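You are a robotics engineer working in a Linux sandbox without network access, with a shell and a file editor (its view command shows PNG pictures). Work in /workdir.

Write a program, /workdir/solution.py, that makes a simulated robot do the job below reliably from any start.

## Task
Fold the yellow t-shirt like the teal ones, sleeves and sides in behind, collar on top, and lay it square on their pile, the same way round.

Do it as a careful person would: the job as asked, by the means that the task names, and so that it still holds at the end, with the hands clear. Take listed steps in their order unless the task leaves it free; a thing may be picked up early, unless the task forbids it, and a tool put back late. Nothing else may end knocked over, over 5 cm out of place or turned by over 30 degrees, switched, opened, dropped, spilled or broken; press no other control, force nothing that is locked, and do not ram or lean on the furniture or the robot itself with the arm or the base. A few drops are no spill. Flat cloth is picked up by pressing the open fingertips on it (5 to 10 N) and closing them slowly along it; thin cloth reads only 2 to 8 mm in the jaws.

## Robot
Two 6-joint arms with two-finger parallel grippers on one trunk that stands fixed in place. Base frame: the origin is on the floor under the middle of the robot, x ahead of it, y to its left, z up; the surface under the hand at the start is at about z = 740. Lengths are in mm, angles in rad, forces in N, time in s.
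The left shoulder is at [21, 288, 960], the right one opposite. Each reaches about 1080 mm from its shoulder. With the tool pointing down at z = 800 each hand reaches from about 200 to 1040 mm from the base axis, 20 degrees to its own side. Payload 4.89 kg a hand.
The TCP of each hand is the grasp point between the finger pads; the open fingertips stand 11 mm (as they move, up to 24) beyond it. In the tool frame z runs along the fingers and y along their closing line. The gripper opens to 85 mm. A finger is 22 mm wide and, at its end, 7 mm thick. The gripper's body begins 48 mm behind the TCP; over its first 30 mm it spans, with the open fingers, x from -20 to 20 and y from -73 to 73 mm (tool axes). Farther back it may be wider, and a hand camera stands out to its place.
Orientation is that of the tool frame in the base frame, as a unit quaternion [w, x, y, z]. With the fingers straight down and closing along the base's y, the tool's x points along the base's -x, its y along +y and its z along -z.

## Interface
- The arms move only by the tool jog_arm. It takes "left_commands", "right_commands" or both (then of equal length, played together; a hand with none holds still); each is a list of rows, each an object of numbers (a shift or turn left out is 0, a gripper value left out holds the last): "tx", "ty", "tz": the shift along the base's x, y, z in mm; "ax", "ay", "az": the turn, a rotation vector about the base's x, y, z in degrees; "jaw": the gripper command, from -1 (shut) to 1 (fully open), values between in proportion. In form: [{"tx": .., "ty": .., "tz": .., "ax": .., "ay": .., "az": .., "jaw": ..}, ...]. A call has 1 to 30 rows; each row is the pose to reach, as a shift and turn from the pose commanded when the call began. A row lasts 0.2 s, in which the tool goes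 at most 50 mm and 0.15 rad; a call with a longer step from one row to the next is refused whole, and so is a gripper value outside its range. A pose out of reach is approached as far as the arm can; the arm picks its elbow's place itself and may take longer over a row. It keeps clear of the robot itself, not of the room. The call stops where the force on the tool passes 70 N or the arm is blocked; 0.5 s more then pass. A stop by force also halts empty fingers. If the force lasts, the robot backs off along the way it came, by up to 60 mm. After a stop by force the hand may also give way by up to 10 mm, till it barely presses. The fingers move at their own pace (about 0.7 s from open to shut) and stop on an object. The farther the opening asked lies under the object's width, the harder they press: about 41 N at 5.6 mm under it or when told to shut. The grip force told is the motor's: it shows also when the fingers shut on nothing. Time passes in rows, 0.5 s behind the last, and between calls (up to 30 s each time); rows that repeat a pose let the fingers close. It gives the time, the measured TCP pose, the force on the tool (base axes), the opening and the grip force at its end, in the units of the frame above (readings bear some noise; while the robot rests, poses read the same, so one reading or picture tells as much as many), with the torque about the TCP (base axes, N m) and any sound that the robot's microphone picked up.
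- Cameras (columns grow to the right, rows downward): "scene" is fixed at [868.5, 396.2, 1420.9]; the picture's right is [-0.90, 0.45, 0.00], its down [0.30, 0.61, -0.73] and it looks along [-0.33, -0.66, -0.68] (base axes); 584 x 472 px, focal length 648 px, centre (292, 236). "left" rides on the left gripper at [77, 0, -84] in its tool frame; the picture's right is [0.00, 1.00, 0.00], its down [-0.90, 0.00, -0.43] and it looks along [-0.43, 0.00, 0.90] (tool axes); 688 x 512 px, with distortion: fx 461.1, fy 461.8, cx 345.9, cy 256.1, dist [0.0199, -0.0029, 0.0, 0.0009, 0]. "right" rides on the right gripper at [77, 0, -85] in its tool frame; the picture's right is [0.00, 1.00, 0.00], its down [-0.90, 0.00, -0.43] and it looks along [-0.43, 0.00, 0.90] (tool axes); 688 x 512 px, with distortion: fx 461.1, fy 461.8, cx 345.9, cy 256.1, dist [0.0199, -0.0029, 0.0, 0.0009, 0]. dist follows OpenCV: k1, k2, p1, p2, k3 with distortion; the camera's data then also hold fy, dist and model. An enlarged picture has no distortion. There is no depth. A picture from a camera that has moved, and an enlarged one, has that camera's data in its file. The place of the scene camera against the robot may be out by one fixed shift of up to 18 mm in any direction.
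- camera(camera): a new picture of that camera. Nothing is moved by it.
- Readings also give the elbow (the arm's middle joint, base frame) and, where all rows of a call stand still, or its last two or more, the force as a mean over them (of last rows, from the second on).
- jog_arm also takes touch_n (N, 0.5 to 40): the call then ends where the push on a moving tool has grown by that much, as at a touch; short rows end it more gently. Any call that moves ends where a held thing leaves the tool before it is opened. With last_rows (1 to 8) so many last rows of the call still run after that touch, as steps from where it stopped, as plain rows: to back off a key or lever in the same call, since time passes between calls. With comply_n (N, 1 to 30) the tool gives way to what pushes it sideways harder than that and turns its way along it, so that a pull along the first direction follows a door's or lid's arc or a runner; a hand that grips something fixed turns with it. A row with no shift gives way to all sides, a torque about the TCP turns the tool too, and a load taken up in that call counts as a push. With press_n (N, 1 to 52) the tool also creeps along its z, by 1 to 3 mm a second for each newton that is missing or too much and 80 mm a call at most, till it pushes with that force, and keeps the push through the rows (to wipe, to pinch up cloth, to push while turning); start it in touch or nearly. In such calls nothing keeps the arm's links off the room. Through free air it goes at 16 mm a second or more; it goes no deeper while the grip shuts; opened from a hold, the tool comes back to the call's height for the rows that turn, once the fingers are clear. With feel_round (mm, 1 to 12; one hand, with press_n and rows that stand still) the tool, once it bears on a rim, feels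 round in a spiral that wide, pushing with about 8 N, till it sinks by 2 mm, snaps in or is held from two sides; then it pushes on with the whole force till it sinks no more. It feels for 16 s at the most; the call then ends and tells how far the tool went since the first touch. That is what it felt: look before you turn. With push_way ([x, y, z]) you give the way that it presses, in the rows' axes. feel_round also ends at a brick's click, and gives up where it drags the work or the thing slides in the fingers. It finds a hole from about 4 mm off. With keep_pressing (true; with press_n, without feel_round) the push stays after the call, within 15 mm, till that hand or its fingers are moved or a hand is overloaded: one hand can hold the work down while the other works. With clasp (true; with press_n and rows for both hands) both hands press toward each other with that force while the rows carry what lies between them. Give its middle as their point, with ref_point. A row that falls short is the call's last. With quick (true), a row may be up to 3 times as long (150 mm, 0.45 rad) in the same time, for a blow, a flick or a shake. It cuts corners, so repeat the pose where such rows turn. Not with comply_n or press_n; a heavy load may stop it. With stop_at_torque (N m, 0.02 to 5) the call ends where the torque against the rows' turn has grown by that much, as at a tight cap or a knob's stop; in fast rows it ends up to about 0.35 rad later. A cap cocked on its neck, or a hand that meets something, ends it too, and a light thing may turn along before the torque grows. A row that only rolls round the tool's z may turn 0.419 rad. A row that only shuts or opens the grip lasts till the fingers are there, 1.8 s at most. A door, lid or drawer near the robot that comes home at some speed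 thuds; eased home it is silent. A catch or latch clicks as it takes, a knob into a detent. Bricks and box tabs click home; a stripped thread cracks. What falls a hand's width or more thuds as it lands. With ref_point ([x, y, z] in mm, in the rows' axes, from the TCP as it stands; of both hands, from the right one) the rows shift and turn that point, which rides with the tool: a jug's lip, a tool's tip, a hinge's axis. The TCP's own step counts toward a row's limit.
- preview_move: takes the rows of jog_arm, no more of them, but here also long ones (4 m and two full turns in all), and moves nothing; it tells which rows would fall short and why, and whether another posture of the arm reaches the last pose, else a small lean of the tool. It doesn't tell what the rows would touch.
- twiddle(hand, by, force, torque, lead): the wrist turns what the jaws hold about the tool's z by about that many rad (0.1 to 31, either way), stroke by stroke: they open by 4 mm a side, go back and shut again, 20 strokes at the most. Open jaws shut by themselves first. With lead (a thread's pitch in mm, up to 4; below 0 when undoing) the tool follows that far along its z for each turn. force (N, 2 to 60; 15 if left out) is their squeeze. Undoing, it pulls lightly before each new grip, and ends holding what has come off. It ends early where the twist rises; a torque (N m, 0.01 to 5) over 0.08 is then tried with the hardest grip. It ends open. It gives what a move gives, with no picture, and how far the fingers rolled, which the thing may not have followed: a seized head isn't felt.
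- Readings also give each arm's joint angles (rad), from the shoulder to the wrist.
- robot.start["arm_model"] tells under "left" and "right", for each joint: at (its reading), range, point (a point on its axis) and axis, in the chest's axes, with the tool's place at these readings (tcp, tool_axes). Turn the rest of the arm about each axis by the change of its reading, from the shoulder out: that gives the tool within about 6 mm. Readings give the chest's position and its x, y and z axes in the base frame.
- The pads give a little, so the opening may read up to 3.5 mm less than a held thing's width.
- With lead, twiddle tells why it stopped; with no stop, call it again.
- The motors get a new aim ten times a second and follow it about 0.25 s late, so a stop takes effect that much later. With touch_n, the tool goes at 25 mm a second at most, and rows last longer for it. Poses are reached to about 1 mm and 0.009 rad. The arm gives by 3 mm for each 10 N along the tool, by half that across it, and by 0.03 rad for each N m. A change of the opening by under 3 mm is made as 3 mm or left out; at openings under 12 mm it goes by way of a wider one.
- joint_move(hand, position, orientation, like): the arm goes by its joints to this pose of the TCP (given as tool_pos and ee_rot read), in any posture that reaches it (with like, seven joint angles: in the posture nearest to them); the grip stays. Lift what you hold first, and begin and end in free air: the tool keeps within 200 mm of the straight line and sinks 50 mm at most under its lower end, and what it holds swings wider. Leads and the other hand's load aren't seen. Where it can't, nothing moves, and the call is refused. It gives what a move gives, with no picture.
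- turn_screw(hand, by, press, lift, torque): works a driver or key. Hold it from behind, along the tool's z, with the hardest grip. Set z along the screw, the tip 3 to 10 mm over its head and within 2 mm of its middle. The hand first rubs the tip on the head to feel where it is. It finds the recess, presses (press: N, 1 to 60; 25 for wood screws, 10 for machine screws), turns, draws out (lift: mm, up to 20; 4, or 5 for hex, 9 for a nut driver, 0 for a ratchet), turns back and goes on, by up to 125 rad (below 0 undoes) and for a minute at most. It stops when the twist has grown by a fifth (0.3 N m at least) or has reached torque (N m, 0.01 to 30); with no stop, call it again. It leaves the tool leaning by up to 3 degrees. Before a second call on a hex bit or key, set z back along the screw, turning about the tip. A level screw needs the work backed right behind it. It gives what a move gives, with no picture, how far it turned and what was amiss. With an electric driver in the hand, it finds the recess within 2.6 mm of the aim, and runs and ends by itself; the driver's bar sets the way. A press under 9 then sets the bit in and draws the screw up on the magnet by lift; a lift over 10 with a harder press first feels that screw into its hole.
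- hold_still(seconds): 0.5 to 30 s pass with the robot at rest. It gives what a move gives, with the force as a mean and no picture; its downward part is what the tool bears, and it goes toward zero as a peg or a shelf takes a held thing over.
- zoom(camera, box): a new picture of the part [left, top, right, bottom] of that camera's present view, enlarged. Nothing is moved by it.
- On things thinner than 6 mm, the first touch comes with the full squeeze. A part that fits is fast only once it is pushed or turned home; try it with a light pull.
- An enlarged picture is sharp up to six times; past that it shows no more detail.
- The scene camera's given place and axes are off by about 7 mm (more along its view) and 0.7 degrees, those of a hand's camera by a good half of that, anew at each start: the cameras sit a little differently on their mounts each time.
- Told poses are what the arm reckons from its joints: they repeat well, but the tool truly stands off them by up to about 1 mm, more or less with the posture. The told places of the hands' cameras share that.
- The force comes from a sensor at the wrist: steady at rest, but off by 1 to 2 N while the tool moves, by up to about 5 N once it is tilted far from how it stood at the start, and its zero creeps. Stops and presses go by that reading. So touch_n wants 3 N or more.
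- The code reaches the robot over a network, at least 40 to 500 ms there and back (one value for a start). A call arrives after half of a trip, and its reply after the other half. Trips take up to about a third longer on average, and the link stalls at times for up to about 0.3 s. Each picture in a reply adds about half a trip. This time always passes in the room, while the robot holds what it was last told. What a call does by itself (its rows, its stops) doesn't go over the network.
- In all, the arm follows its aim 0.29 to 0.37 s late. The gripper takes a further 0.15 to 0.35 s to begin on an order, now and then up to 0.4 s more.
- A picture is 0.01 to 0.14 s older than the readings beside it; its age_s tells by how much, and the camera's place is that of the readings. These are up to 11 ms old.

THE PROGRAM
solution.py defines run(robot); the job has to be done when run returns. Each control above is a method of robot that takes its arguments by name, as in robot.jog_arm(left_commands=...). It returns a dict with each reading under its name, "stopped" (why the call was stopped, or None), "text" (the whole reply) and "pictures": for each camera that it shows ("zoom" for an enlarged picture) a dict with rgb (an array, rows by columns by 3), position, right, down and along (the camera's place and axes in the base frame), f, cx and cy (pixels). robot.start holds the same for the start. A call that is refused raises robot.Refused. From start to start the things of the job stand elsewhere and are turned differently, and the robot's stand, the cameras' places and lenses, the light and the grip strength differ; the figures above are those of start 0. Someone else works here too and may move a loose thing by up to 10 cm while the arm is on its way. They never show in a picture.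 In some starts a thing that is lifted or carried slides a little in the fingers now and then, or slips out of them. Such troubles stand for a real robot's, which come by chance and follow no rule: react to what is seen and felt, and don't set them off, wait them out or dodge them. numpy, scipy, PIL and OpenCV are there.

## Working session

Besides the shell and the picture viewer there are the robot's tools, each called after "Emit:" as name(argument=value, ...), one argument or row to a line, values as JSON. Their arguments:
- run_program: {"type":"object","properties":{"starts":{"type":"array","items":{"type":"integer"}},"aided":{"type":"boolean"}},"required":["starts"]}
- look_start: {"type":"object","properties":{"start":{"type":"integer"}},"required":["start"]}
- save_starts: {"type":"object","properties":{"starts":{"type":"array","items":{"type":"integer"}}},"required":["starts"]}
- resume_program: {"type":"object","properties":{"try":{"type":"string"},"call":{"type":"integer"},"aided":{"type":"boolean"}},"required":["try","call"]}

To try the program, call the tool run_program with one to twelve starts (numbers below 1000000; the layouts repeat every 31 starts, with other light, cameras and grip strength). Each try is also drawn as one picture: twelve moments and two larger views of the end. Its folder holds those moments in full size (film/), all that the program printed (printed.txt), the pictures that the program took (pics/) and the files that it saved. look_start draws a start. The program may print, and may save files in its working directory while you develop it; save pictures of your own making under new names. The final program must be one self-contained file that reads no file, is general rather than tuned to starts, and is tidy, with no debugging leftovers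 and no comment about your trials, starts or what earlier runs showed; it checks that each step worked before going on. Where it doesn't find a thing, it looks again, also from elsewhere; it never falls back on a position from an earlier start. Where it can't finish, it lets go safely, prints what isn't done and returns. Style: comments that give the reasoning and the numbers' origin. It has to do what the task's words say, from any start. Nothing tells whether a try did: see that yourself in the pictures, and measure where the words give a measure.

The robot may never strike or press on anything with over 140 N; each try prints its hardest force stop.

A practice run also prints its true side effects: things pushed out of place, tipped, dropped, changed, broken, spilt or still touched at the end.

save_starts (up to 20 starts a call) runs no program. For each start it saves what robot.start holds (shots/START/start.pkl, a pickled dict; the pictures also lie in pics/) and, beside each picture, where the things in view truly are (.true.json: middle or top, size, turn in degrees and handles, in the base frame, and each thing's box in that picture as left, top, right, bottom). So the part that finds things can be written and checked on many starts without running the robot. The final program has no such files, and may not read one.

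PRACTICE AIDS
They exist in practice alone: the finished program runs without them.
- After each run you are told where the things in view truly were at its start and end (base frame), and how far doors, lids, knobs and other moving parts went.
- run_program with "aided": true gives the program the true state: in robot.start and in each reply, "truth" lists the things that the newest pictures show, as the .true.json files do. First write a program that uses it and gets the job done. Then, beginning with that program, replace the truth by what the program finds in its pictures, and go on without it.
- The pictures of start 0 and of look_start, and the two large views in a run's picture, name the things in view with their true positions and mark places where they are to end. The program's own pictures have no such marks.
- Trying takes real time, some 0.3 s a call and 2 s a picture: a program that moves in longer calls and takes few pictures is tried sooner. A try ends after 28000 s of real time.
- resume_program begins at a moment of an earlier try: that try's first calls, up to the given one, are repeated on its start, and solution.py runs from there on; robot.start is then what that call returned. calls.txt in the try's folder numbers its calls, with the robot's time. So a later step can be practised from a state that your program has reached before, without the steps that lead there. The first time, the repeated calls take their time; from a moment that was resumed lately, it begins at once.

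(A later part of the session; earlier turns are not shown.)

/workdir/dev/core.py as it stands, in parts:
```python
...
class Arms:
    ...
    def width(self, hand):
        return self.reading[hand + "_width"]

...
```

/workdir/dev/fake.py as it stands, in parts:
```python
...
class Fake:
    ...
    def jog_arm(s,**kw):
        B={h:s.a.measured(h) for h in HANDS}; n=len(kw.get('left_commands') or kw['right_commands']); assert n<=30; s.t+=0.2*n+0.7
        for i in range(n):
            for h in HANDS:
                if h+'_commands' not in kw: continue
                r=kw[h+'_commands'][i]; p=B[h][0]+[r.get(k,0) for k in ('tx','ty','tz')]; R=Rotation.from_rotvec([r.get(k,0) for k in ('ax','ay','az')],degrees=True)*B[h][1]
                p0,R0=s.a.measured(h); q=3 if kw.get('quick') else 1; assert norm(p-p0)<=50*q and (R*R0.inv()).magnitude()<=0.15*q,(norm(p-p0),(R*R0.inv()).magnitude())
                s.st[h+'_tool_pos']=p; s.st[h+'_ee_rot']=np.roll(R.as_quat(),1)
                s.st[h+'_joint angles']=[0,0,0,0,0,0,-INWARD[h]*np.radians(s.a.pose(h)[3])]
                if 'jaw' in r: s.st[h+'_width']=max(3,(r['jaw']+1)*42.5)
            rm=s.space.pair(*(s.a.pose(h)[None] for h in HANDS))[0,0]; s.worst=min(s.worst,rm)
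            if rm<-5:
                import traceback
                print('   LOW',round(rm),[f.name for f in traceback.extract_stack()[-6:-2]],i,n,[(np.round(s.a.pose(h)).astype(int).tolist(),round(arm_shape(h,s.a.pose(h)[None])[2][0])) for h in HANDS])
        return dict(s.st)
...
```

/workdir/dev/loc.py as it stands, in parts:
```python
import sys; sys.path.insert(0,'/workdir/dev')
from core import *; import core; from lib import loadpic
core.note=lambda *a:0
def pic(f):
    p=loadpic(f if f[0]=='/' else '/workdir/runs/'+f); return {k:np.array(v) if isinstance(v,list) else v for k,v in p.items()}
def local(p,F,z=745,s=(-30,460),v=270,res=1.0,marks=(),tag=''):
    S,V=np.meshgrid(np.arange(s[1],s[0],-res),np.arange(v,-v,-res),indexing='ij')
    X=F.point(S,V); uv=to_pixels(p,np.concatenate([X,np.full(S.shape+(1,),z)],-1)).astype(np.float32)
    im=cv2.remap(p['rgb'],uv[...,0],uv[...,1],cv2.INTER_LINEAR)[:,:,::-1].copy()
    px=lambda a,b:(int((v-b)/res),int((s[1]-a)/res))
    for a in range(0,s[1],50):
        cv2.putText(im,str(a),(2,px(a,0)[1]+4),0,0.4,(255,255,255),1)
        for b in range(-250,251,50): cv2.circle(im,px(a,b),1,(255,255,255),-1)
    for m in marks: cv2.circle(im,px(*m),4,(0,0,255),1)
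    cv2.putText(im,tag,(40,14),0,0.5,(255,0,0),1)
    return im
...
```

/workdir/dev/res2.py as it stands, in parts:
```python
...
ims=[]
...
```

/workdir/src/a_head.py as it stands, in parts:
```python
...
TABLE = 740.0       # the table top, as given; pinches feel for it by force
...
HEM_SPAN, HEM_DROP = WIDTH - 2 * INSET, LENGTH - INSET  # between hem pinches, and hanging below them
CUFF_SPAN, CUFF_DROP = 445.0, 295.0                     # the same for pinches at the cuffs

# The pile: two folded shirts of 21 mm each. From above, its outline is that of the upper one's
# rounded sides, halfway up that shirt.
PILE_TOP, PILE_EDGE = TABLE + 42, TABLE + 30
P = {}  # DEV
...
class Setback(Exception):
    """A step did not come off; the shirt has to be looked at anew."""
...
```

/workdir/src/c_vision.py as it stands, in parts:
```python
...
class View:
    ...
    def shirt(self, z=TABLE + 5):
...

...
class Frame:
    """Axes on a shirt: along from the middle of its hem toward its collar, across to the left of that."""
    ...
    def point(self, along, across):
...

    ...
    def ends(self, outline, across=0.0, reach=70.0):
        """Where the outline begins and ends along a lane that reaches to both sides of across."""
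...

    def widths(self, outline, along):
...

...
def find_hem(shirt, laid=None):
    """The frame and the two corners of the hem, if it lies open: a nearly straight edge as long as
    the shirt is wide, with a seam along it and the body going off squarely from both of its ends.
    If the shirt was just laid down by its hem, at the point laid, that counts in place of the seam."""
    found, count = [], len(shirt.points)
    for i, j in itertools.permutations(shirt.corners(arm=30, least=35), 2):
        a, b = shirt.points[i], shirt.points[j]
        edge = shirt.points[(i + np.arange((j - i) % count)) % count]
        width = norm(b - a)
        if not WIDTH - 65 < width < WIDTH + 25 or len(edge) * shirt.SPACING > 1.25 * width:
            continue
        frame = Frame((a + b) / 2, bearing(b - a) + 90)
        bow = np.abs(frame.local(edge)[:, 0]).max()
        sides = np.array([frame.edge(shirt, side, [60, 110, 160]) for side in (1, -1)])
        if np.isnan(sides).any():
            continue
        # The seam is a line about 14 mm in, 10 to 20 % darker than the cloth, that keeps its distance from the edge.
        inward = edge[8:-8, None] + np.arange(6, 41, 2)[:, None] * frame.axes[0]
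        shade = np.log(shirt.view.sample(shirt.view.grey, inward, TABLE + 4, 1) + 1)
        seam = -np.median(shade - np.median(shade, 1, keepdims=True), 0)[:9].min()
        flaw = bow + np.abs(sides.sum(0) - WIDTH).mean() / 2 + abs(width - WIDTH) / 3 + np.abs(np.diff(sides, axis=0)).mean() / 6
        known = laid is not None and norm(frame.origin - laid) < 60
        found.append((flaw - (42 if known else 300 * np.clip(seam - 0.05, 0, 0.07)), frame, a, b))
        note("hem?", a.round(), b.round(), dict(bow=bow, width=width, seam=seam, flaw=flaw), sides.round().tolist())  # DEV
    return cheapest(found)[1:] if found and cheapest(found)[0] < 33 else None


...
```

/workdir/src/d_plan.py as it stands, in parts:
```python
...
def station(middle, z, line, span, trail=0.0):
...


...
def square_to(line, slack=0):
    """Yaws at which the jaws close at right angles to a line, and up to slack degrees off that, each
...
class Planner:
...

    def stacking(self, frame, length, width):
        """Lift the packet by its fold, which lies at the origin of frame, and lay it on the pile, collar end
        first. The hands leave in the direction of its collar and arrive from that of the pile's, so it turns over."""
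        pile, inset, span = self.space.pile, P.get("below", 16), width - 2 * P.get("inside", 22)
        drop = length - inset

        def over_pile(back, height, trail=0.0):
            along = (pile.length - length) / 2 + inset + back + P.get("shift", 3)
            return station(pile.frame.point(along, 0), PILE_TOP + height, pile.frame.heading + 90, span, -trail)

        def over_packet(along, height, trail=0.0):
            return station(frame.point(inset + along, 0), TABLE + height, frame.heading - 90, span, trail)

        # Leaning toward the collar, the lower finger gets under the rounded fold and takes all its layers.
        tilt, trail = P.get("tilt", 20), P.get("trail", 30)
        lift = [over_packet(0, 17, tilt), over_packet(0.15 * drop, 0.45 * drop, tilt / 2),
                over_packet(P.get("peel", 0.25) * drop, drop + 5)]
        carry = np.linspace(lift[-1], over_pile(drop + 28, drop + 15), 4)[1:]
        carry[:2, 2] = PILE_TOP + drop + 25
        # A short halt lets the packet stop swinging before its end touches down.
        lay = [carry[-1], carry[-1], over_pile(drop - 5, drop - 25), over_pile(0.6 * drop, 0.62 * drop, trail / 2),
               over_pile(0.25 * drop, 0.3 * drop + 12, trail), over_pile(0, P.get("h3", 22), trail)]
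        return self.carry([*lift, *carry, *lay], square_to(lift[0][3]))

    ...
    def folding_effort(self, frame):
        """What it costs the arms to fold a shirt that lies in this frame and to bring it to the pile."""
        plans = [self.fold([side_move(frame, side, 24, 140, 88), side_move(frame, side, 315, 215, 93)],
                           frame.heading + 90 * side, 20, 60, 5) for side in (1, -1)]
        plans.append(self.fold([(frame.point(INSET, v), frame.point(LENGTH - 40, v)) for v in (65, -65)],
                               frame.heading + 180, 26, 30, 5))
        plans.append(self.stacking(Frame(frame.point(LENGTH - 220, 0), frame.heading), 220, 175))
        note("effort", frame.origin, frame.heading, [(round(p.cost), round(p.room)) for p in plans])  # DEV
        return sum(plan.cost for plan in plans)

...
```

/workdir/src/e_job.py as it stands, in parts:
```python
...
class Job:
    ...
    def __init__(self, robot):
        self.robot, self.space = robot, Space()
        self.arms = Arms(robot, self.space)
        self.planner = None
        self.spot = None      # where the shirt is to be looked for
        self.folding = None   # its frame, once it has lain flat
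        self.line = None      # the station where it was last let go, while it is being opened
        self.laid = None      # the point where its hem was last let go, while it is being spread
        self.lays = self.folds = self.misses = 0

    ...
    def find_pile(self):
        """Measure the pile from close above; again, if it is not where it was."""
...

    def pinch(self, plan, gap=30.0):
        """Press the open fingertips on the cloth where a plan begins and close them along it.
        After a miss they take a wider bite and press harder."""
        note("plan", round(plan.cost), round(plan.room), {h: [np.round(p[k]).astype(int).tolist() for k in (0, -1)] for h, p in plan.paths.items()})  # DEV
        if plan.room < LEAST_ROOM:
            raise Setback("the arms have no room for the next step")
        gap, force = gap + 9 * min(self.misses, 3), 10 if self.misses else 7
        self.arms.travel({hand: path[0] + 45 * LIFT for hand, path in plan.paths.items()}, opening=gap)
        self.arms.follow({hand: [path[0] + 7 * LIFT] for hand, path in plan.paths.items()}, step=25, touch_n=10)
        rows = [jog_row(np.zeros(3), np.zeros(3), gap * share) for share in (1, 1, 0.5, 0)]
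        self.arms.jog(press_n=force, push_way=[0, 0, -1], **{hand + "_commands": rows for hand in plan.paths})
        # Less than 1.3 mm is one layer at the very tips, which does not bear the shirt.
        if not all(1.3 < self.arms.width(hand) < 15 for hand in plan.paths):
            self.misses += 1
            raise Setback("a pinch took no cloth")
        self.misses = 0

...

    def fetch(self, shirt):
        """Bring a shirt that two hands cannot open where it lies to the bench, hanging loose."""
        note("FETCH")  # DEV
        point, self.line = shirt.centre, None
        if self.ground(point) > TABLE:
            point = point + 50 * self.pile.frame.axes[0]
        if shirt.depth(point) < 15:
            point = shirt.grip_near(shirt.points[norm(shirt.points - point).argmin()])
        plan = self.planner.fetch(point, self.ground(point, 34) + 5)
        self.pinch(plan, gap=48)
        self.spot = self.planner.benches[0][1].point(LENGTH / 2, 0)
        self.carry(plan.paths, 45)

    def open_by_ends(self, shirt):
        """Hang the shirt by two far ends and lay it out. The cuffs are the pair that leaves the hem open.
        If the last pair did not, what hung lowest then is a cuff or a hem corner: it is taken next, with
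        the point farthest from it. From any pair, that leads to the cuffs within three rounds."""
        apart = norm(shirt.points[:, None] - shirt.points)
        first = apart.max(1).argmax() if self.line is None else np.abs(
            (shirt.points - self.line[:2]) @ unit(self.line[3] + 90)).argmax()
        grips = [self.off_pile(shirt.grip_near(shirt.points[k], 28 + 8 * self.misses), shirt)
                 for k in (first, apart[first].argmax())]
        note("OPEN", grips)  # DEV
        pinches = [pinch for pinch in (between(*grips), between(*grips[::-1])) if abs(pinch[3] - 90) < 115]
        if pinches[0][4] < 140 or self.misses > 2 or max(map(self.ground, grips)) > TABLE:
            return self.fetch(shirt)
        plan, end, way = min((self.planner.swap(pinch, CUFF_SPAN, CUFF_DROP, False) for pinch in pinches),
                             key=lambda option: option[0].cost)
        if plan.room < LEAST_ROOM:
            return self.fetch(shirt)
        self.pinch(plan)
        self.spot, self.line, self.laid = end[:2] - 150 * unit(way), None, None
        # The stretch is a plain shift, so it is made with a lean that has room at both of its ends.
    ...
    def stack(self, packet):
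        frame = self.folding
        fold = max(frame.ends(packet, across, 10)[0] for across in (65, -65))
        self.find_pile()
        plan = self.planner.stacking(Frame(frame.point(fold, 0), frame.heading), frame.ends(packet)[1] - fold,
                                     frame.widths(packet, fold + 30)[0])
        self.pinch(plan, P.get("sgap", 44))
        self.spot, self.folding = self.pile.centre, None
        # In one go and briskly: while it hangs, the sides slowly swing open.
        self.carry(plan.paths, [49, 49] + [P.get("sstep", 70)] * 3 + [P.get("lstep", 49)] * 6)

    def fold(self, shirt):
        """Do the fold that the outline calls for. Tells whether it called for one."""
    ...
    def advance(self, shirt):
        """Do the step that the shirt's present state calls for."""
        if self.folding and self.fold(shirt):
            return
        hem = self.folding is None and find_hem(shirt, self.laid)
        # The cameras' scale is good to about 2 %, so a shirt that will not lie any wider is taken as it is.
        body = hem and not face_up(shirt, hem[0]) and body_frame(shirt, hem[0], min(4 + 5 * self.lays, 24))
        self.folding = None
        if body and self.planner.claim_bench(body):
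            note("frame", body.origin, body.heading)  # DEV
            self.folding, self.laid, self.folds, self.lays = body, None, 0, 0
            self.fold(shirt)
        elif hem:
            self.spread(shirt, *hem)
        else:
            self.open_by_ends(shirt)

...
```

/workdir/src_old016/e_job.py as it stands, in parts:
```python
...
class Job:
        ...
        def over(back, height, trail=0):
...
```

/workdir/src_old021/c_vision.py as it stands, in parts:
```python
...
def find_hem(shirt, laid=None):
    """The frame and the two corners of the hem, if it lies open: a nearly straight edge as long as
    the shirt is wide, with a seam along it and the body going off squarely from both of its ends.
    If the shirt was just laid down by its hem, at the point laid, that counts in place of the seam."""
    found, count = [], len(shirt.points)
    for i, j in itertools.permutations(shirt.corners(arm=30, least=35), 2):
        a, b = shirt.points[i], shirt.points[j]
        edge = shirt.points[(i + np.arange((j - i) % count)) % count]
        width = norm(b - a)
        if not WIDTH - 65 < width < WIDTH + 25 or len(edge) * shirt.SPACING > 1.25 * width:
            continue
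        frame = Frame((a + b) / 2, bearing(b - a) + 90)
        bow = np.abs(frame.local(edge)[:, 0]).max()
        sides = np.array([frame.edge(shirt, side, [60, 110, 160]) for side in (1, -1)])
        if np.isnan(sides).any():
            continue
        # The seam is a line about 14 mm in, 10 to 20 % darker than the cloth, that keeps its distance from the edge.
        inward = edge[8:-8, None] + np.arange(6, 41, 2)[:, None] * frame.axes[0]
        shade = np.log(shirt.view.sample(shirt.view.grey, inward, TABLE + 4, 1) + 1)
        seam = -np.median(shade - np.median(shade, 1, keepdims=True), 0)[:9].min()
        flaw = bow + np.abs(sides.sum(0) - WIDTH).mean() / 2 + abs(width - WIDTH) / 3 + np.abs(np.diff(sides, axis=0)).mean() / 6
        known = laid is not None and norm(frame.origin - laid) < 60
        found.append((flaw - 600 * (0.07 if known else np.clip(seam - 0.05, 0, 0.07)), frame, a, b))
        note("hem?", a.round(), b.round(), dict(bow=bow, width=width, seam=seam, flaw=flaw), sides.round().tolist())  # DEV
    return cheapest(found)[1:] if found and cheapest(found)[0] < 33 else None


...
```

View /tmp/a.png

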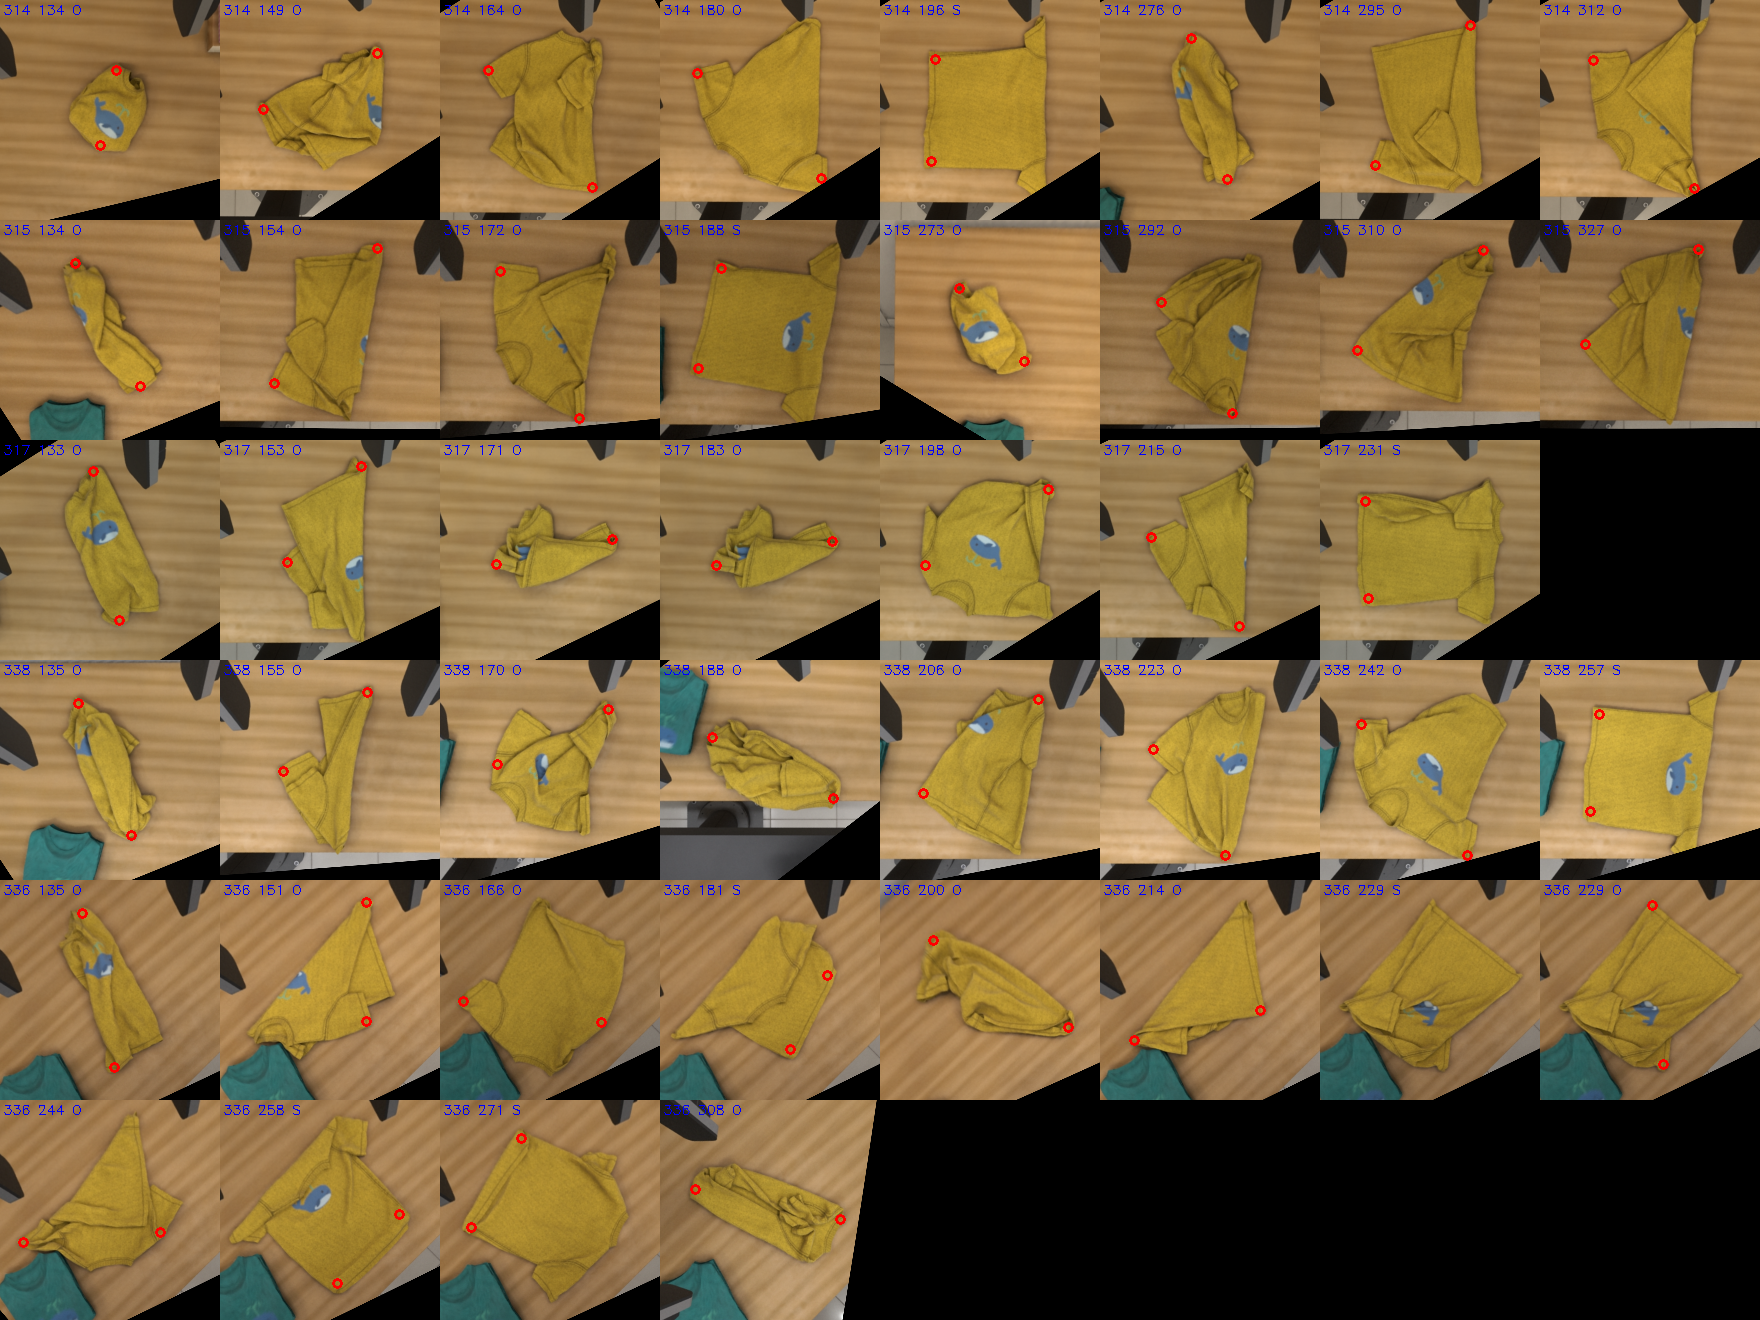

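```bash
cd /workdir; python - <<'E'
def sub(f,a,b):
    s=open(f).read(); assert s.count(a)==1,(f,a,s.count(a)); open(f,'w').write(s.replace(a,b))
sub('src/c_vision.py','''(42 if known else 300 * np.clip(seam - 0.05, 0, 0.07))''','''600 * (0.07 if known else np.clip(seam - 0.05, 0, 0.07))''')
sub('src/a_head.py','''CUFF_SPAN, CUFF_DROP = 445.0, 295.0                     # the same for pinches at the cuffs
''','''CUFF_SPAN, CUFF_DROP = 445.0, 295.0                     # the same for pinches at the cuffs
FOLD_INSET, PACKET_DROP = 15.0, 212.0                   # the folded shirt: pinched so far from its fold, it hangs so long
''')
s=open('src/d_plan.py').read()
a=s.index('    def stacking('); b=s.index('    def fetch(')
s=s[:a]+'''    def stacking(self, frame, width):
        """Lift the packet by its fold, which lies at the origin of frame, and lay it on the pile, collar end
        first. The hands leave in the direction of its collar and arrive from that of the pile's, so it turns over."""
        pile, span, drop = self.space.pile, width - 2 * P.get("inside", 22), PACKET_DROP

        def over_pile(back, height, trail=0.0):
            # Let go 3 mm short, the fold comes to rest on the pile's end.
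            return station(pile.frame.point(FOLD_INSET + back + P.get("shift", 3), 0), PILE_TOP + height, pile.frame.heading + 90, span, -trail)

        def over_packet(along, height, trail=0.0):
            return station(frame.point(FOLD_INSET + along, 0), TABLE + height, frame.heading - 90, span, trail)

        # Leaning toward the collar, the lower finger gets under the rounded fold and takes all its layers.
        tilt, trail = P.get("tilt", 24), P.get("trail", 30)
        lift = [over_packet(0, 17, tilt), over_packet(0.15 * drop, 0.45 * drop, tilt / 2), over_packet(0.25 * drop, drop + 10)]
        carry = np.linspace(lift[-1], over_pile(drop + 22, drop + 15), 4)[1:]
        carry[:2, 2] = PILE_TOP + drop + 25
        # A short halt lets the packet stop swinging before its end touches down.
        lay = [carry[-1], carry[-1], over_pile(drop - 10, drop - 28), over_pile(0.6 * drop, 0.62 * drop, trail / 2),
               over_pile(0.25 * drop, 0.3 * drop + 12, trail), over_pile(0, 22, trail)]
        return self.carry([*lift, *carry, *lay], square_to(lift[0][3]))

'''+s[b:]
s=s.replace("frame.heading), 220, 175))","frame.heading), 175))")
open('src/d_plan.py','w').write(s)
sub('src/e_job.py','''        fold = max(frame.ends(packet, across, 10)[0] for across in (65, -65))
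        self.find_pile()
        plan = self.planner.stacking(Frame(frame.point(fold, 0), frame.heading), frame.ends(packet)[1] - fold,
                                     frame.widths(packet, fold + 30)[0])
        self.pinch(plan, P.get("sgap", 44))
''','''        fold = np.array([frame.ends(packet, across, 10)[0] for across in (65, -65)])
        self.find_pile()
        plan = self.planner.stacking(Frame(frame.point(fold.mean(), 0), frame.heading), frame.widths(packet, fold.mean() + 30)[0])
        # Both outer fingers have to come down beside the fold, also where it lies askew. All its layers
        # read 6.5 mm or more; with fewer, the collar's half would sag from the other hand.
        self.pinch(plan, 2 * (FOLD_INSET + P.get("beside", 9)) + min(np.ptp(fold), 15), least=max(6.4 - self.misses, 2))
''')
sub('src/e_job.py','''    def pinch(self, plan, gap=30.0):
        """Press the open fingertips on the cloth where a plan begins and close them along it.
        After a miss they take a wider bite and press harder."""''','''    def pinch(self, plan, gap=30.0, least=1.3):
        """Press the open fingertips on the cloth where a plan begins and close them along it. A grip under
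        1.3 mm is one layer, which does not bear the shirt. After a miss they take a wider bite and press harder."""''')
sub('src/e_job.py','''        # Less than 1.3 mm is one layer at the very tips, which does not bear the shirt.
        if not all(1.3 < self.arms.width(hand) < 15 for hand in plan.paths):
            self.misses += 1
            raise Setback("a pinch took no cloth")''','''        if not all(least < self.arms.width(hand) < 15 for hand in plan.paths):
            self.misses += 1
            raise Setback("a pinch took too little cloth")''')
sub('src/e_job.py','''gap + 9 * min(self.misses, 3), 10''','''min(gap + 9 * min(self.misses, 3), 66), 10''')
sub('src/e_job.py','''        self.lays = self.folds = self.misses = 0''','''        self.rounds = self.lays = self.folds = self.misses = 0  # how often each has come up in a row''')
sub('src/e_job.py','''        point, self.line = shirt.centre, None
''','''        point, self.line, self.rounds = shirt.centre, None, 0
''')
sub('src/e_job.py','''        if pinches[0][4] < 140 or self.misses > 2 or max(map(self.ground, grips)) > TABLE:''','''        self.rounds += 1
        if pinches[0][4] < 140 or self.misses > 2 or self.rounds > 8 or max(map(self.ground, grips)) > TABLE:''')
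sub('src/e_job.py','''self.folding, self.laid, self.folds, self.lays = body, None, 0, 0''','''self.folding, self.laid = body, None
            self.rounds = self.lays = self.folds = 0''')
sub('src/e_job.py','''From any pair, that leads to the cuffs within three rounds."""''','''From nearly any pair, that leads to the cuffs or the hem within a few rounds."""''')
sub('dev/fake.py',"max(3,(r['jaw']+1)*42.5)","max(7,(r['jaw']+1)*42.5)")
E
sh dev/build.sh; cd /tmp; export OMP_NUM_THREADS=1; (python /workdir/dev/dry.py "[28,26,21]" "{}" > /tmp/d1.txt 2>&1 &); python /workdir/dev/dry.py "[4,5,16]" "{}" ; sleep 5; cat /tmp/d1.txt; cd /workdir;  sh dev/mk.sh "{'all':dict(steps=11,once=1), 345:dict(tilt=30), 369:dict(tilt=30), 352:dict(tilt=30), 354:dict(tilt=30), 358:dict(tilt=18), 343:dict(tilt=18)}"
```

```text
4 worst 8 robot s 144 cpu 62 [] [38, 39, 43, 44] 64/14 8/15 [ 720. -220.] 160.0 0/24 0/24 0/27 49/15
5 worst -3 robot s 153 cpu 64 [] [148, 164, 166, 190] 94/14 230/9 [720.  40.] 260.0 8/13 11/20 122/20 34/6
16 worst 6 robot s 151 cpu 55 [] [30, 32, 38, 48] 51/15 6/16 [ 820. -100.] 180.0 21/23 0/23 0/22 57/23
28 worst -2 robot s 153 cpu 65 [] [246, 262, 265, 267] 51/10 25/17 [ 740. -240.] 190.0 97/14 29/12 76/15 0/32
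26 worst -4 robot s 160 cpu 39 [] [451, 538, 599, 1104] 134/-2 102/17 [860. 120.] 240.0 108/20 38/15 151/11 42/10
21 worst 9 robot s 143 cpu 60 [] [107, 107, 109, 110] 135/15 0/24 [800. -40.] 180.0 0/23 0/24 0/28 215/21
```

Emit:
run_program(
  starts=[345,348,367,369,346,360,365,352,343,364,354,358],
  aided=true,
)

```text
start 345: the program ran to its end; ended at 277 s after 95 calls; force stops 0; side effects: none; picture: runs/023_start345/film.png
truly, at the start (base frame, mm): yellow t-shirt middle [758.0, -8.0, 772.0], its own corners (two of the hem, then the upper outer ends) [[836.0, 7.0, 741.0], [765.0, -10.0, 741.0], [696.0, 84.0, 741.0], [823.0, -77.0, 741.0]], the middle of its top edge [672.0, 4.0, 745.0], 20% lying open; folded teal t-shirt middle [399.0, 236.0, 750.0], turned -100.0 degrees
truly, at the end (base frame, mm): yellow t-shirt middle [369.0, 254.0, 796.0], its own corners (two of the hem, then the upper outer ends) [[476.0, 268.0, 794.0], [471.0, 196.0, 788.0], [393.0, 272.0, 809.0], [338.0, 249.0, 797.0]], the middle of its top edge [484.0, 246.0, 789.0], 26% lying open; folded teal t-shirt middle [392.0, 243.0, 771.0], turned -99.0 degrees

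start 348: the program ran to its end; ended at 260 s after 95 calls; force stops 0; side effects: none; picture: runs/023_start348/film.png
truly, at the start (base frame, mm): yellow t-shirt middle [739.0, 98.0, 772.0], its own corners (two of the hem, then the upper outer ends) [[814.0, 73.0, 741.0], [744.0, 93.0, 741.0], [730.0, 208.0, 741.0], [761.0, 7.0, 741.0]], the middle of its top edge [669.0, 151.0, 745.0], 21% lying open; folded teal t-shirt middle [477.0, 267.0, 771.0], turned -81.0 degrees; folded teal t-shirt middle [485.0, 275.0, 750.0], turned -82.0 degrees
truly, at the end (base frame, mm): yellow t-shirt middle [466.0, 270.0, 796.0], its own corners (two of the hem, then the upper outer ends) [[538.0, 337.0, 788.0], [565.0, 241.0, 791.0], [470.0, 310.0, 803.0], [499.0, 265.0, 795.0]], the middle of its top edge [578.0, 281.0, 783.0], 28% lying open; folded teal t-shirt middle [477.0, 267.0, 771.0], turned -81.0 degrees; folded teal t-shirt middle [485.0, 275.0, 750.0], turned -82.0 degrees

start 367: the program ran to its end; ended at 418 s after 164 calls; force stops 0; side effects: none; picture: runs/023_start367/film.png
truly, at the start (base frame, mm): yellow t-shirt middle [811.0, 177.0, 772.0], its own corners (two of the hem, then the upper outer ends) [[866.0, 234.0, 741.0], [818.0, 179.0, 741.0], [708.0, 215.0, 741.0], [904.0, 158.0, 741.0]], the middle of its top edge [734.0, 136.0, 745.0], 20% lying open; folded teal t-shirt middle [537.0, 125.0, 771.0], turned -57.0 degrees; folded teal t-shirt middle [544.0, 125.0, 750.0], turned -59.0 degrees
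truly, at the end (base frame, mm): yellow t-shirt middle [704.0, -124.0, 755.0], its own corners (two of the hem, then the upper outer ends) [[658.0, -156.0, 747.0], [729.0, -235.0, 772.0], [682.0, -124.0, 749.0], [676.0, -106.0, 766.0]], the middle of its top edge [654.0, -226.0, 744.0], 26% lying open; folded teal t-shirt middle [537.0, 125.0, 771.0], turned -57.0 degrees; folded teal t-shirt middle [544.0, 125.0, 750.0], turned -59.0 degrees
Setback: a move fell short: out of reach
Setback: a pinch took too little cloth
Setback: a pinch took too little cloth
Setback: a pinch took too little cloth
Setback: a pinch took too little cloth
Setback: a pinch took too little cloth

start 369: the program ran to its end; ended at 283 s after 93 calls; force stops 0; side effects: none; picture: runs/023_start369/film.png
truly, at the start (base frame, mm): yellow t-shirt middle [714.0, -160.0, 772.0], its own corners (two of the hem, then the upper outer ends) [[792.0, -145.0, 741.0], [721.0, -163.0, 741.0], [652.0, -69.0, 741.0], [779.0, -229.0, 741.0]], the middle of its top edge [628.0, -149.0, 745.0], 20% lying open; folded teal t-shirt middle [477.0, 38.0, 771.0], turned -101.0 degrees; folded teal t-shirt middle [483.0, 32.0, 750.0], turned -102.0 degrees
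truly, at the end (base frame, mm): yellow t-shirt middle [464.0, 43.0, 798.0], its own corners (two of the hem, then the upper outer ends) [[544.0, 76.0, 795.0], [519.0, -21.0, 790.0], [515.0, 71.0, 798.0], [518.0, 3.0, 794.0]], the middle of its top edge [576.0, -2.0, 783.0], 27% lying open; folded teal t-shirt middle [477.0, 38.0, 771.0], turned -101.0 degrees; folded teal t-shirt middle [483.0, 32.0, 750.0], turned -102.0 degrees

start 346: the program ran to its end; ended at 309 s after 96 calls; force stops 0; side effects: none; picture: runs/023_start346/film.png
truly, at the start (base frame, mm): yellow t-shirt middle [772.0, -112.0, 772.0], its own corners (two of the hem, then the upper outer ends) [[849.0, -92.0, 741.0], [779.0, -115.0, 741.0], [704.0, -26.0, 741.0], [841.0, -177.0, 741.0]], the middle of its top edge [685.0, -107.0, 745.0], 21% lying open; folded teal t-shirt middle [399.0, 3.0, 771.0], turned -87.0 degrees; folded teal t-shirt middle [408.0, 6.0, 750.0], turned -88.0 degrees
truly, at the end (base frame, mm): yellow t-shirt middle [387.0, 10.0, 796.0], its own corners (two of the hem, then the upper outer ends) [[485.0, 111.0, 791.0], [460.0, -32.0, 793.0], [421.0, 40.0, 805.0], [407.0, 17.0, 790.0]], the middle of its top edge [500.0, 20.0, 783.0], 29% lying open; folded teal t-shirt middle [399.0, 3.0, 771.0], turned -87.0 degrees; folded teal t-shirt middle [408.0, 6.0, 750.0], turned -88.0 degrees

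start 360: the program ran to its end; ended at 389 s after 138 calls; force stops 0; side effects: none; picture: runs/023_start360/film.png
truly, at the start (base frame, mm): yellow t-shirt middle [809.0, -283.0, 772.0], its own corners (two of the hem, then the upper outer ends) [[888.0, -292.0, 741.0], [815.0, -288.0, 741.0], [776.0, -178.0, 741.0], [851.0, -368.0, 741.0]], the middle of its top edge [730.0, -248.0, 745.0], 20% lying open; folded teal t-shirt middle [493.0, -57.0, 771.0], turned -104.0 degrees; folded teal t-shirt middle [499.0, -61.0, 750.0], turned -105.0 degrees
truly, at the end (base frame, mm): yellow t-shirt middle [491.0, -50.0, 797.0], its own corners (two of the hem, then the upper outer ends) [[593.0, -2.0, 789.0], [558.0, -106.0, 790.0], [529.0, -68.0, 790.0], [515.0, 3.0, 794.0]], the middle of its top edge [592.0, -90.0, 783.0], 26% lying open; folded teal t-shirt middle [493.0, -57.0, 771.0], turned -104.0 degrees; folded teal t-shirt middle [499.0, -61.0, 750.0], turned -105.0 degrees
Setback: a pinch took too little cloth

start 365: the program ran to its end; ended at 313 s after 126 calls; force stops 0; side effects: none; picture: runs/023_start365/film.png
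truly, at the start (base frame, mm): yellow t-shirt middle [810.0, 124.0, 772.0], its own corners (two of the hem, then the upper outer ends) [[883.0, 155.0, 741.0], [818.0, 123.0, 741.0], [731.0, 201.0, 741.0], [888.0, 70.0, 741.0]], the middle of its top edge [724.0, 118.0, 745.0], 20% lying open; folded teal t-shirt middle [459.0, 345.0, 771.0], turned -77.0 degrees; folded teal t-shirt middle [467.0, 354.0, 750.0], turned -78.0 degrees
truly, at the end (base frame, mm): yellow t-shirt middle [448.0, 350.0, 796.0], its own corners (two of the hem, then the upper outer ends) [[512.0, 429.0, 789.0], [538.0, 316.0, 792.0], [487.0, 388.0, 801.0], [486.0, 340.0, 789.0]], the middle of its top edge [566.0, 377.0, 783.0], 29% lying open; folded teal t-shirt middle [459.0, 345.0, 771.0], turned -77.0 degrees; folded teal t-shirt middle [467.0, 354.0, 750.0], turned -78.0 degrees
Setback: a pinch took too little cloth
Setback: a pinch took too little cloth

start 352: the program ran to its end; ended at 274 s after 97 calls; force stops 0; side effects: none; picture: runs/023_start352/film.png
truly, at the start (base frame, mm): yellow t-shirt middle [760.0, -36.0, 772.0], its own corners (two of the hem, then the upper outer ends) [[839.0, -36.0, 741.0], [766.0, -40.0, 741.0], [715.0, 65.0, 741.0], [810.0, -116.0, 741.0]], the middle of its top edge [677.0, -9.0, 745.0], 21% lying open; folded teal t-shirt middle [483.0, 187.0, 771.0], turned -111.0 degrees; folded teal t-shirt middle [488.0, 188.0, 750.0], turned -112.0 degrees
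truly, at the end (base frame, mm): yellow t-shirt middle [466.0, 195.0, 796.0], its own corners (two of the hem, then the upper outer ends) [[573.0, 199.0, 783.0], [552.0, 118.0, 789.0], [485.0, 228.0, 807.0], [480.0, 150.0, 792.0]], the middle of its top edge [572.0, 153.0, 788.0], 26% lying open; folded teal t-shirt middle [483.0, 187.0, 771.0], turned -111.0 degrees; folded teal t-shirt middle [488.0, 188.0, 750.0], turned -112.0 degrees

start 343: the program ran to its end; ended at 285 s after 110 calls; force stops 0; side effects: none; picture: runs/023_start343/film.png
truly, at the start (base frame, mm): yellow t-shirt middle [746.0, -135.0, 772.0], its own corners (two of the hem, then the upper outer ends) [[824.0, -122.0, 741.0], [753.0, -138.0, 741.0], [687.0, -41.0, 741.0], [808.0, -206.0, 741.0]], the middle of its top edge [660.0, -120.0, 745.0], 20% lying open; folded teal t-shirt middle [383.0, 160.0, 771.0], turned -89.0 degrees; folded teal t-shirt middle [390.0, 161.0, 750.0], turned -90.0 degrees
truly, at the end (base frame, mm): yellow t-shirt middle [368.0, 171.0, 796.0], its own corners (two of the hem, then the upper outer ends) [[455.0, 258.0, 769.0], [446.0, 124.0, 785.0], [404.0, 205.0, 798.0], [383.0, 165.0, 798.0]], the middle of its top edge [486.0, 160.0, 783.0], 28% lying open; folded teal t-shirt middle [383.0, 160.0, 771.0], turned -89.0 degrees; folded teal t-shirt middle [390.0, 161.0, 750.0], turned -90.0 degrees
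Setback: a pinch took too little cloth

start 364: the program ran to its end; ended at 278 s after 96 calls; force stops 0; side effects: none; picture: runs/023_start364/film.png
truly, at the start (base frame, mm): yellow t-shirt middle [619.0, -80.0, 772.0], its own corners (two of the hem, then the upper outer ends) [[692.0, -49.0, 741.0], [627.0, -81.0, 741.0], [540.0, -3.0, 741.0], [697.0, -134.0, 741.0]], the middle of its top edge [533.0, -86.0, 745.0], 20% lying open; folded teal t-shirt middle [412.0, 134.0, 771.0], turned -97.0 degrees; folded teal t-shirt middle [418.0, 129.0, 750.0], turned -98.0 degrees
truly, at the end (base frame, mm): yellow t-shirt middle [387.0, 135.0, 797.0], its own corners (two of the hem, then the upper outer ends) [[488.0, 176.0, 805.0], [483.0, 80.0, 793.0], [439.0, 155.0, 798.0], [367.0, 158.0, 790.0]], the middle of its top edge [494.0, 109.0, 794.0], 27% lying open; folded teal t-shirt middle [412.0, 134.0, 771.0], turned -97.0 degrees; folded teal t-shirt middle [418.0, 129.0, 750.0], turned -98.0 degrees

start 354: the program ran to its end; ended at 283 s after 107 calls; force stops 0; side effects: none; picture: runs/023_start354/film.png
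truly, at the start (base frame, mm): yellow t-shirt middle [775.0, -162.0, 772.0], its own corners (two of the hem, then the upper outer ends) [[852.0, -179.0, 741.0], [780.0, -167.0, 741.0], [754.0, -54.0, 741.0], [807.0, -251.0, 741.0]], the middle of its top edge [700.0, -118.0, 745.0], 21% lying open; folded teal t-shirt middle [570.0, 144.0, 771.0], turned -95.0 degrees; folded teal t-shirt middle [577.0, 140.0, 750.0], turned -96.0 degrees
truly, at the end (base frame, mm): yellow t-shirt middle [546.0, 145.0, 795.0], its own corners (two of the hem, then the upper outer ends) [[637.0, 184.0, 790.0], [638.0, 73.0, 784.0], [576.0, 174.0, 804.0], [567.0, 151.0, 797.0]], the middle of its top edge [660.0, 119.0, 783.0], 30% lying open; folded teal t-shirt middle [570.0, 144.0, 771.0], turned -95.0 degrees

start 358: the program ran to its end; ended at 347 s after 121 calls; force stops 0; side effects: none; picture: runs/023_start358/film.png
truly, at the start (base frame, mm): yellow t-shirt middle [713.0, 105.0, 772.0], its own corners (two of the hem, then the upper outer ends) [[792.0, 113.0, 741.0], [720.0, 101.0, 741.0], [659.0, 201.0, 741.0], [772.0, 30.0, 741.0]], the middle of its top edge [629.0, 123.0, 745.0], 21% lying open; folded teal t-shirt middle [423.0, 209.0, 771.0], turned -89.0 degrees; folded teal t-shirt middle [431.0, 210.0, 750.0], turned -90.0 degrees
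truly, at the end (base frame, mm): yellow t-shirt middle [405.0, 205.0, 796.0], its own corners (two of the hem, then the upper outer ends) [[457.0, 244.0, 791.0], [490.0, 165.0, 797.0], [434.0, 244.0, 804.0], [439.0, 153.0, 795.0]], the middle of its top edge [523.0, 215.0, 783.0], 29% lying open; folded teal t-shirt middle [423.0, 209.0, 771.0], turned -89.0 degrees; folded teal t-shirt middle [431.0, 210.0, 750.0], turned -90.0 degrees
Setback: a pinch took too little cloth
```

```bash
cd /workdir && python dev/sum.py "023*" && python dev/res2.py "023*" 6 && python dev/grip.py "023*" | head -60
```

```text
23 343 O 515 S^ 
      flat -10..409 one 93,86/152 strip -15..398 82,80/97,92 pack fold@221 len 213 w180 <a pinch took too little cl> pack fold@226 len 217 w181 => -6..220 len 226 w 176-199 mid 6,9 col 2.0 []
23 345 O 503 S^ 
      flat -8..402 one 90,90/149 strip -19..403 87,90/85,91 pack fold@214 len 201 w184 => -10..211 len 221 w 180-190 mid 1,8 col 22.0 []
23 346 O 512 S^ 
      flat -6..411 one 84,91/148 strip -21..402 79,89/91,87 pack fold@224 len 216 w182 => -6..228 len 234 w 184-217 mid 8,14 col 12.0 ["size differs from ", "edges are off ", something sticks out]
23 348 O 514 S^ 
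      flat -8..409 one 94,94/152 strip -15..403 90,92/86,85 pack fold@224 len 214 w179 => -5..224 len 229 w 181-197 mid 2,4 col -2.0 []
23 352 O 512 S^ 
      flat -9..409 one 90,91/150 strip -27..401 84,84/88,87 pack fold@218 len 207 w177 => -11..217 len 228 w 168-188 mid -2,4 col -4.0 []
23 354 O 513 S^ 
      flat -10..406 one 98,96/149 one 91,96/118 strip -14..403 89,93/105,93 pack fold@219 len 211 w197 => -16..214 len 230 w 194-207 mid 0,-4 col -10.0 []
23 358 O 518 S^ 
      flat -7..412 one 89,88/158 one 80,83/119 strip -10..403 80,84/104,90 pack fold@217 len 215 w185 <a pinch took too little cl> pack fold@223 len 220 w187 => -14..225 len 239 w 179-191 mid -6,-4 col 6.0 []
23 360 O 475 SLIP O 465 O 492 Sv 
      flat -3..425 one 70,78/159 strip -20..416 64,77/88,83 <a pinch took too little cl> strip -31..407 72,76/79,85 pack fold@227 len 215 w162 => -4..221 len 225 w 158-189 mid 4,2 col -14.0 []
23 364 O 473 S^ 
      flat -6..405 one 81,76/148 strip -22..400 76,74/102,107 pack fold@214 len 220 w189 => -15..206 len 221 w 173-199 mid -4,-6 col -8.0 []
23 365 O 461 S^ 
      flat -8..408 one 89,88/149 strip -22..400 85,88/95,92 pack fold@221 len 211 w186 <a pinch took too little cl> pack fold@223 len 214 w186 <a pinch took too little cl> pack fold@224 len 213 w186 => -3..227 len 230 w 178-202 mid 6,10 col 18.0 []
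23 367 O <a move fell short: out of > p p O 428 S^ 
      flat -6..396 one 88,88/154 strip -4..395 91,93/91,84 pack fold@222 len 207 w187 <a pinch took too little cl> pack fold@225 len 211 w188 <a pinch took too little cl> pack fold@230 len 215 w189 <a pinch took too little cl> pack fold@230 len 217 w189 <a pinch took too little cl> pack fold@228 len 216 w190 <a pinch took too little cl>
23 369 O 521 S^ 
      flat -7..404 one 85,84/158 strip -33..398 81,83/85,86 pack fold@233 len 223 w172 => -10..228 len 238 w 177-190 mid 2,-2 col -14.0 []
23/343 r edge [-12. -18.] side [23. 21.] z [764.0, 764.0] [749.0, 747.0] lean [18, 18] w [6.4, 7.6] [6.4, 7.6] col 2.0
23/343 r edge [-13. -17.] side [23. 21.] z [764.0, 764.0] [748.0, 746.0] lean [18, 18] w [6.4, 7.6] [5.6, 6.0] col 2.0
23/345 r edge [-11. -18.] side [22. 22.] z [763.0, 764.0] [751.0, 746.0] lean [30, 30] w [9.2, 7.5] [8.0, 6.8] col 22.0
23/346 r edge [-12. -17.] side [24. 21.] z [764.0, 764.0] [748.0, 750.0] lean [24, 24] w [8.0, 8.0] [3.2, 6.0] col 12.0
23/348 r edge [-15. -14.] side [23. 22.] z [764.0, 763.0] [749.0, 746.0] lean [25, 25] w [8.4, 7.6] [7.1, 6.3] col -2.0
23/352 r edge [-15. -16.] side [21. 23.] z [764.0, 764.0] [747.0, 746.0] lean [30, 30] w [8.6, 8.2] [7.0, 5.9] col -4.0
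23/354 r edge [-16. -13.] side [22. 22.] z [764.0, 764.0] [749.0, 748.0] lean [30, 30] w [8.0, 6.5] [6.8, 5.1] col -10.0
23/358 r edge [-12. -16.] side [22. 23.] z [764.0, 764.0] [748.0, 748.0] lean [18, 18] w [6.3, 7.3] [6.3, 7.3] col 6.0
23/358 r edge [-14. -13.] side [22. 22.] z [764.0, 764.0] [747.0, 746.0] lean [18, 18] w [8.4, 6.6] [7.3, 6.3] col 6.0
23/360 r edge [-14. -16.] side [22. 22.] z [764.0, 764.0] [748.0, 747.0] lean [24, 24] w [8.4, 8.0] [3.6, 6.4] col -14.0
23/364 r edge [-16. -14.] side [21. 23.] z [763.0, 764.0] [746.0, 748.0] lean [23, 23] w [8.7, 8.7] [6.9, 7.1] col -8.0
23/365 r edge [-17. -13.] side [22. 21.] z [764.0, 764.0] [747.0, 748.0] lean [24, 24] w [6.4, 6.9] [6.4, 6.9] col 18.0
23/365 r edge [-13. -15.] side [22. 22.] z [764.0, 764.0] [750.0, 750.0] lean [24, 24] w [4.8, 6.4] [4.8, 6.4] col 18.0
23/365 r edge [-15. -15.] side [22. 22.] z [764.0, 764.0] [745.0, 749.0] lean [24, 24] w [6.4, 6.0] [5.5, 4.4] col 18.0
23/367 r edge [-13. -13.] side [23. 21.] z [764.0, 764.0] [747.0, 746.0] lean [24, 24] w [8.4, 3.9] [8.4, 3.9] col None
23/367 r edge [-13. -15.] side [22. 21.] z [765.0, 765.0] [749.0, 747.0] lean [24, 24] w [5.1, 3.3] [5.1, 3.3] col None
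23/367 r edge [-14. -14.] side [21. 23.] z [765.0, 764.0] [747.0, 745.0] lean [24, 24] w [3.9, 2.7] [3.9, 2.7] col None
23/367 r edge [-15. -15.] side [22. 23.] z [764.0, 764.0] [747.0, 746.0] lean [24, 24] w [3.9, 2.7] [3.9, 2.7] col None
23/367 r edge [-15. -13.] side [22. 22.] z [764.0, 764.0] [748.0, 746.0] lean [24, 24] w [3.3, 2.4] [3.3, 2.4] col None
23/369 r edge [-13. -18.] side [23. 22.] z [764.0, 764.0] [746.0, 746.0] lean [30, 30] w [7.2, 8.5] [4.4, 6.4] col -14.0
```

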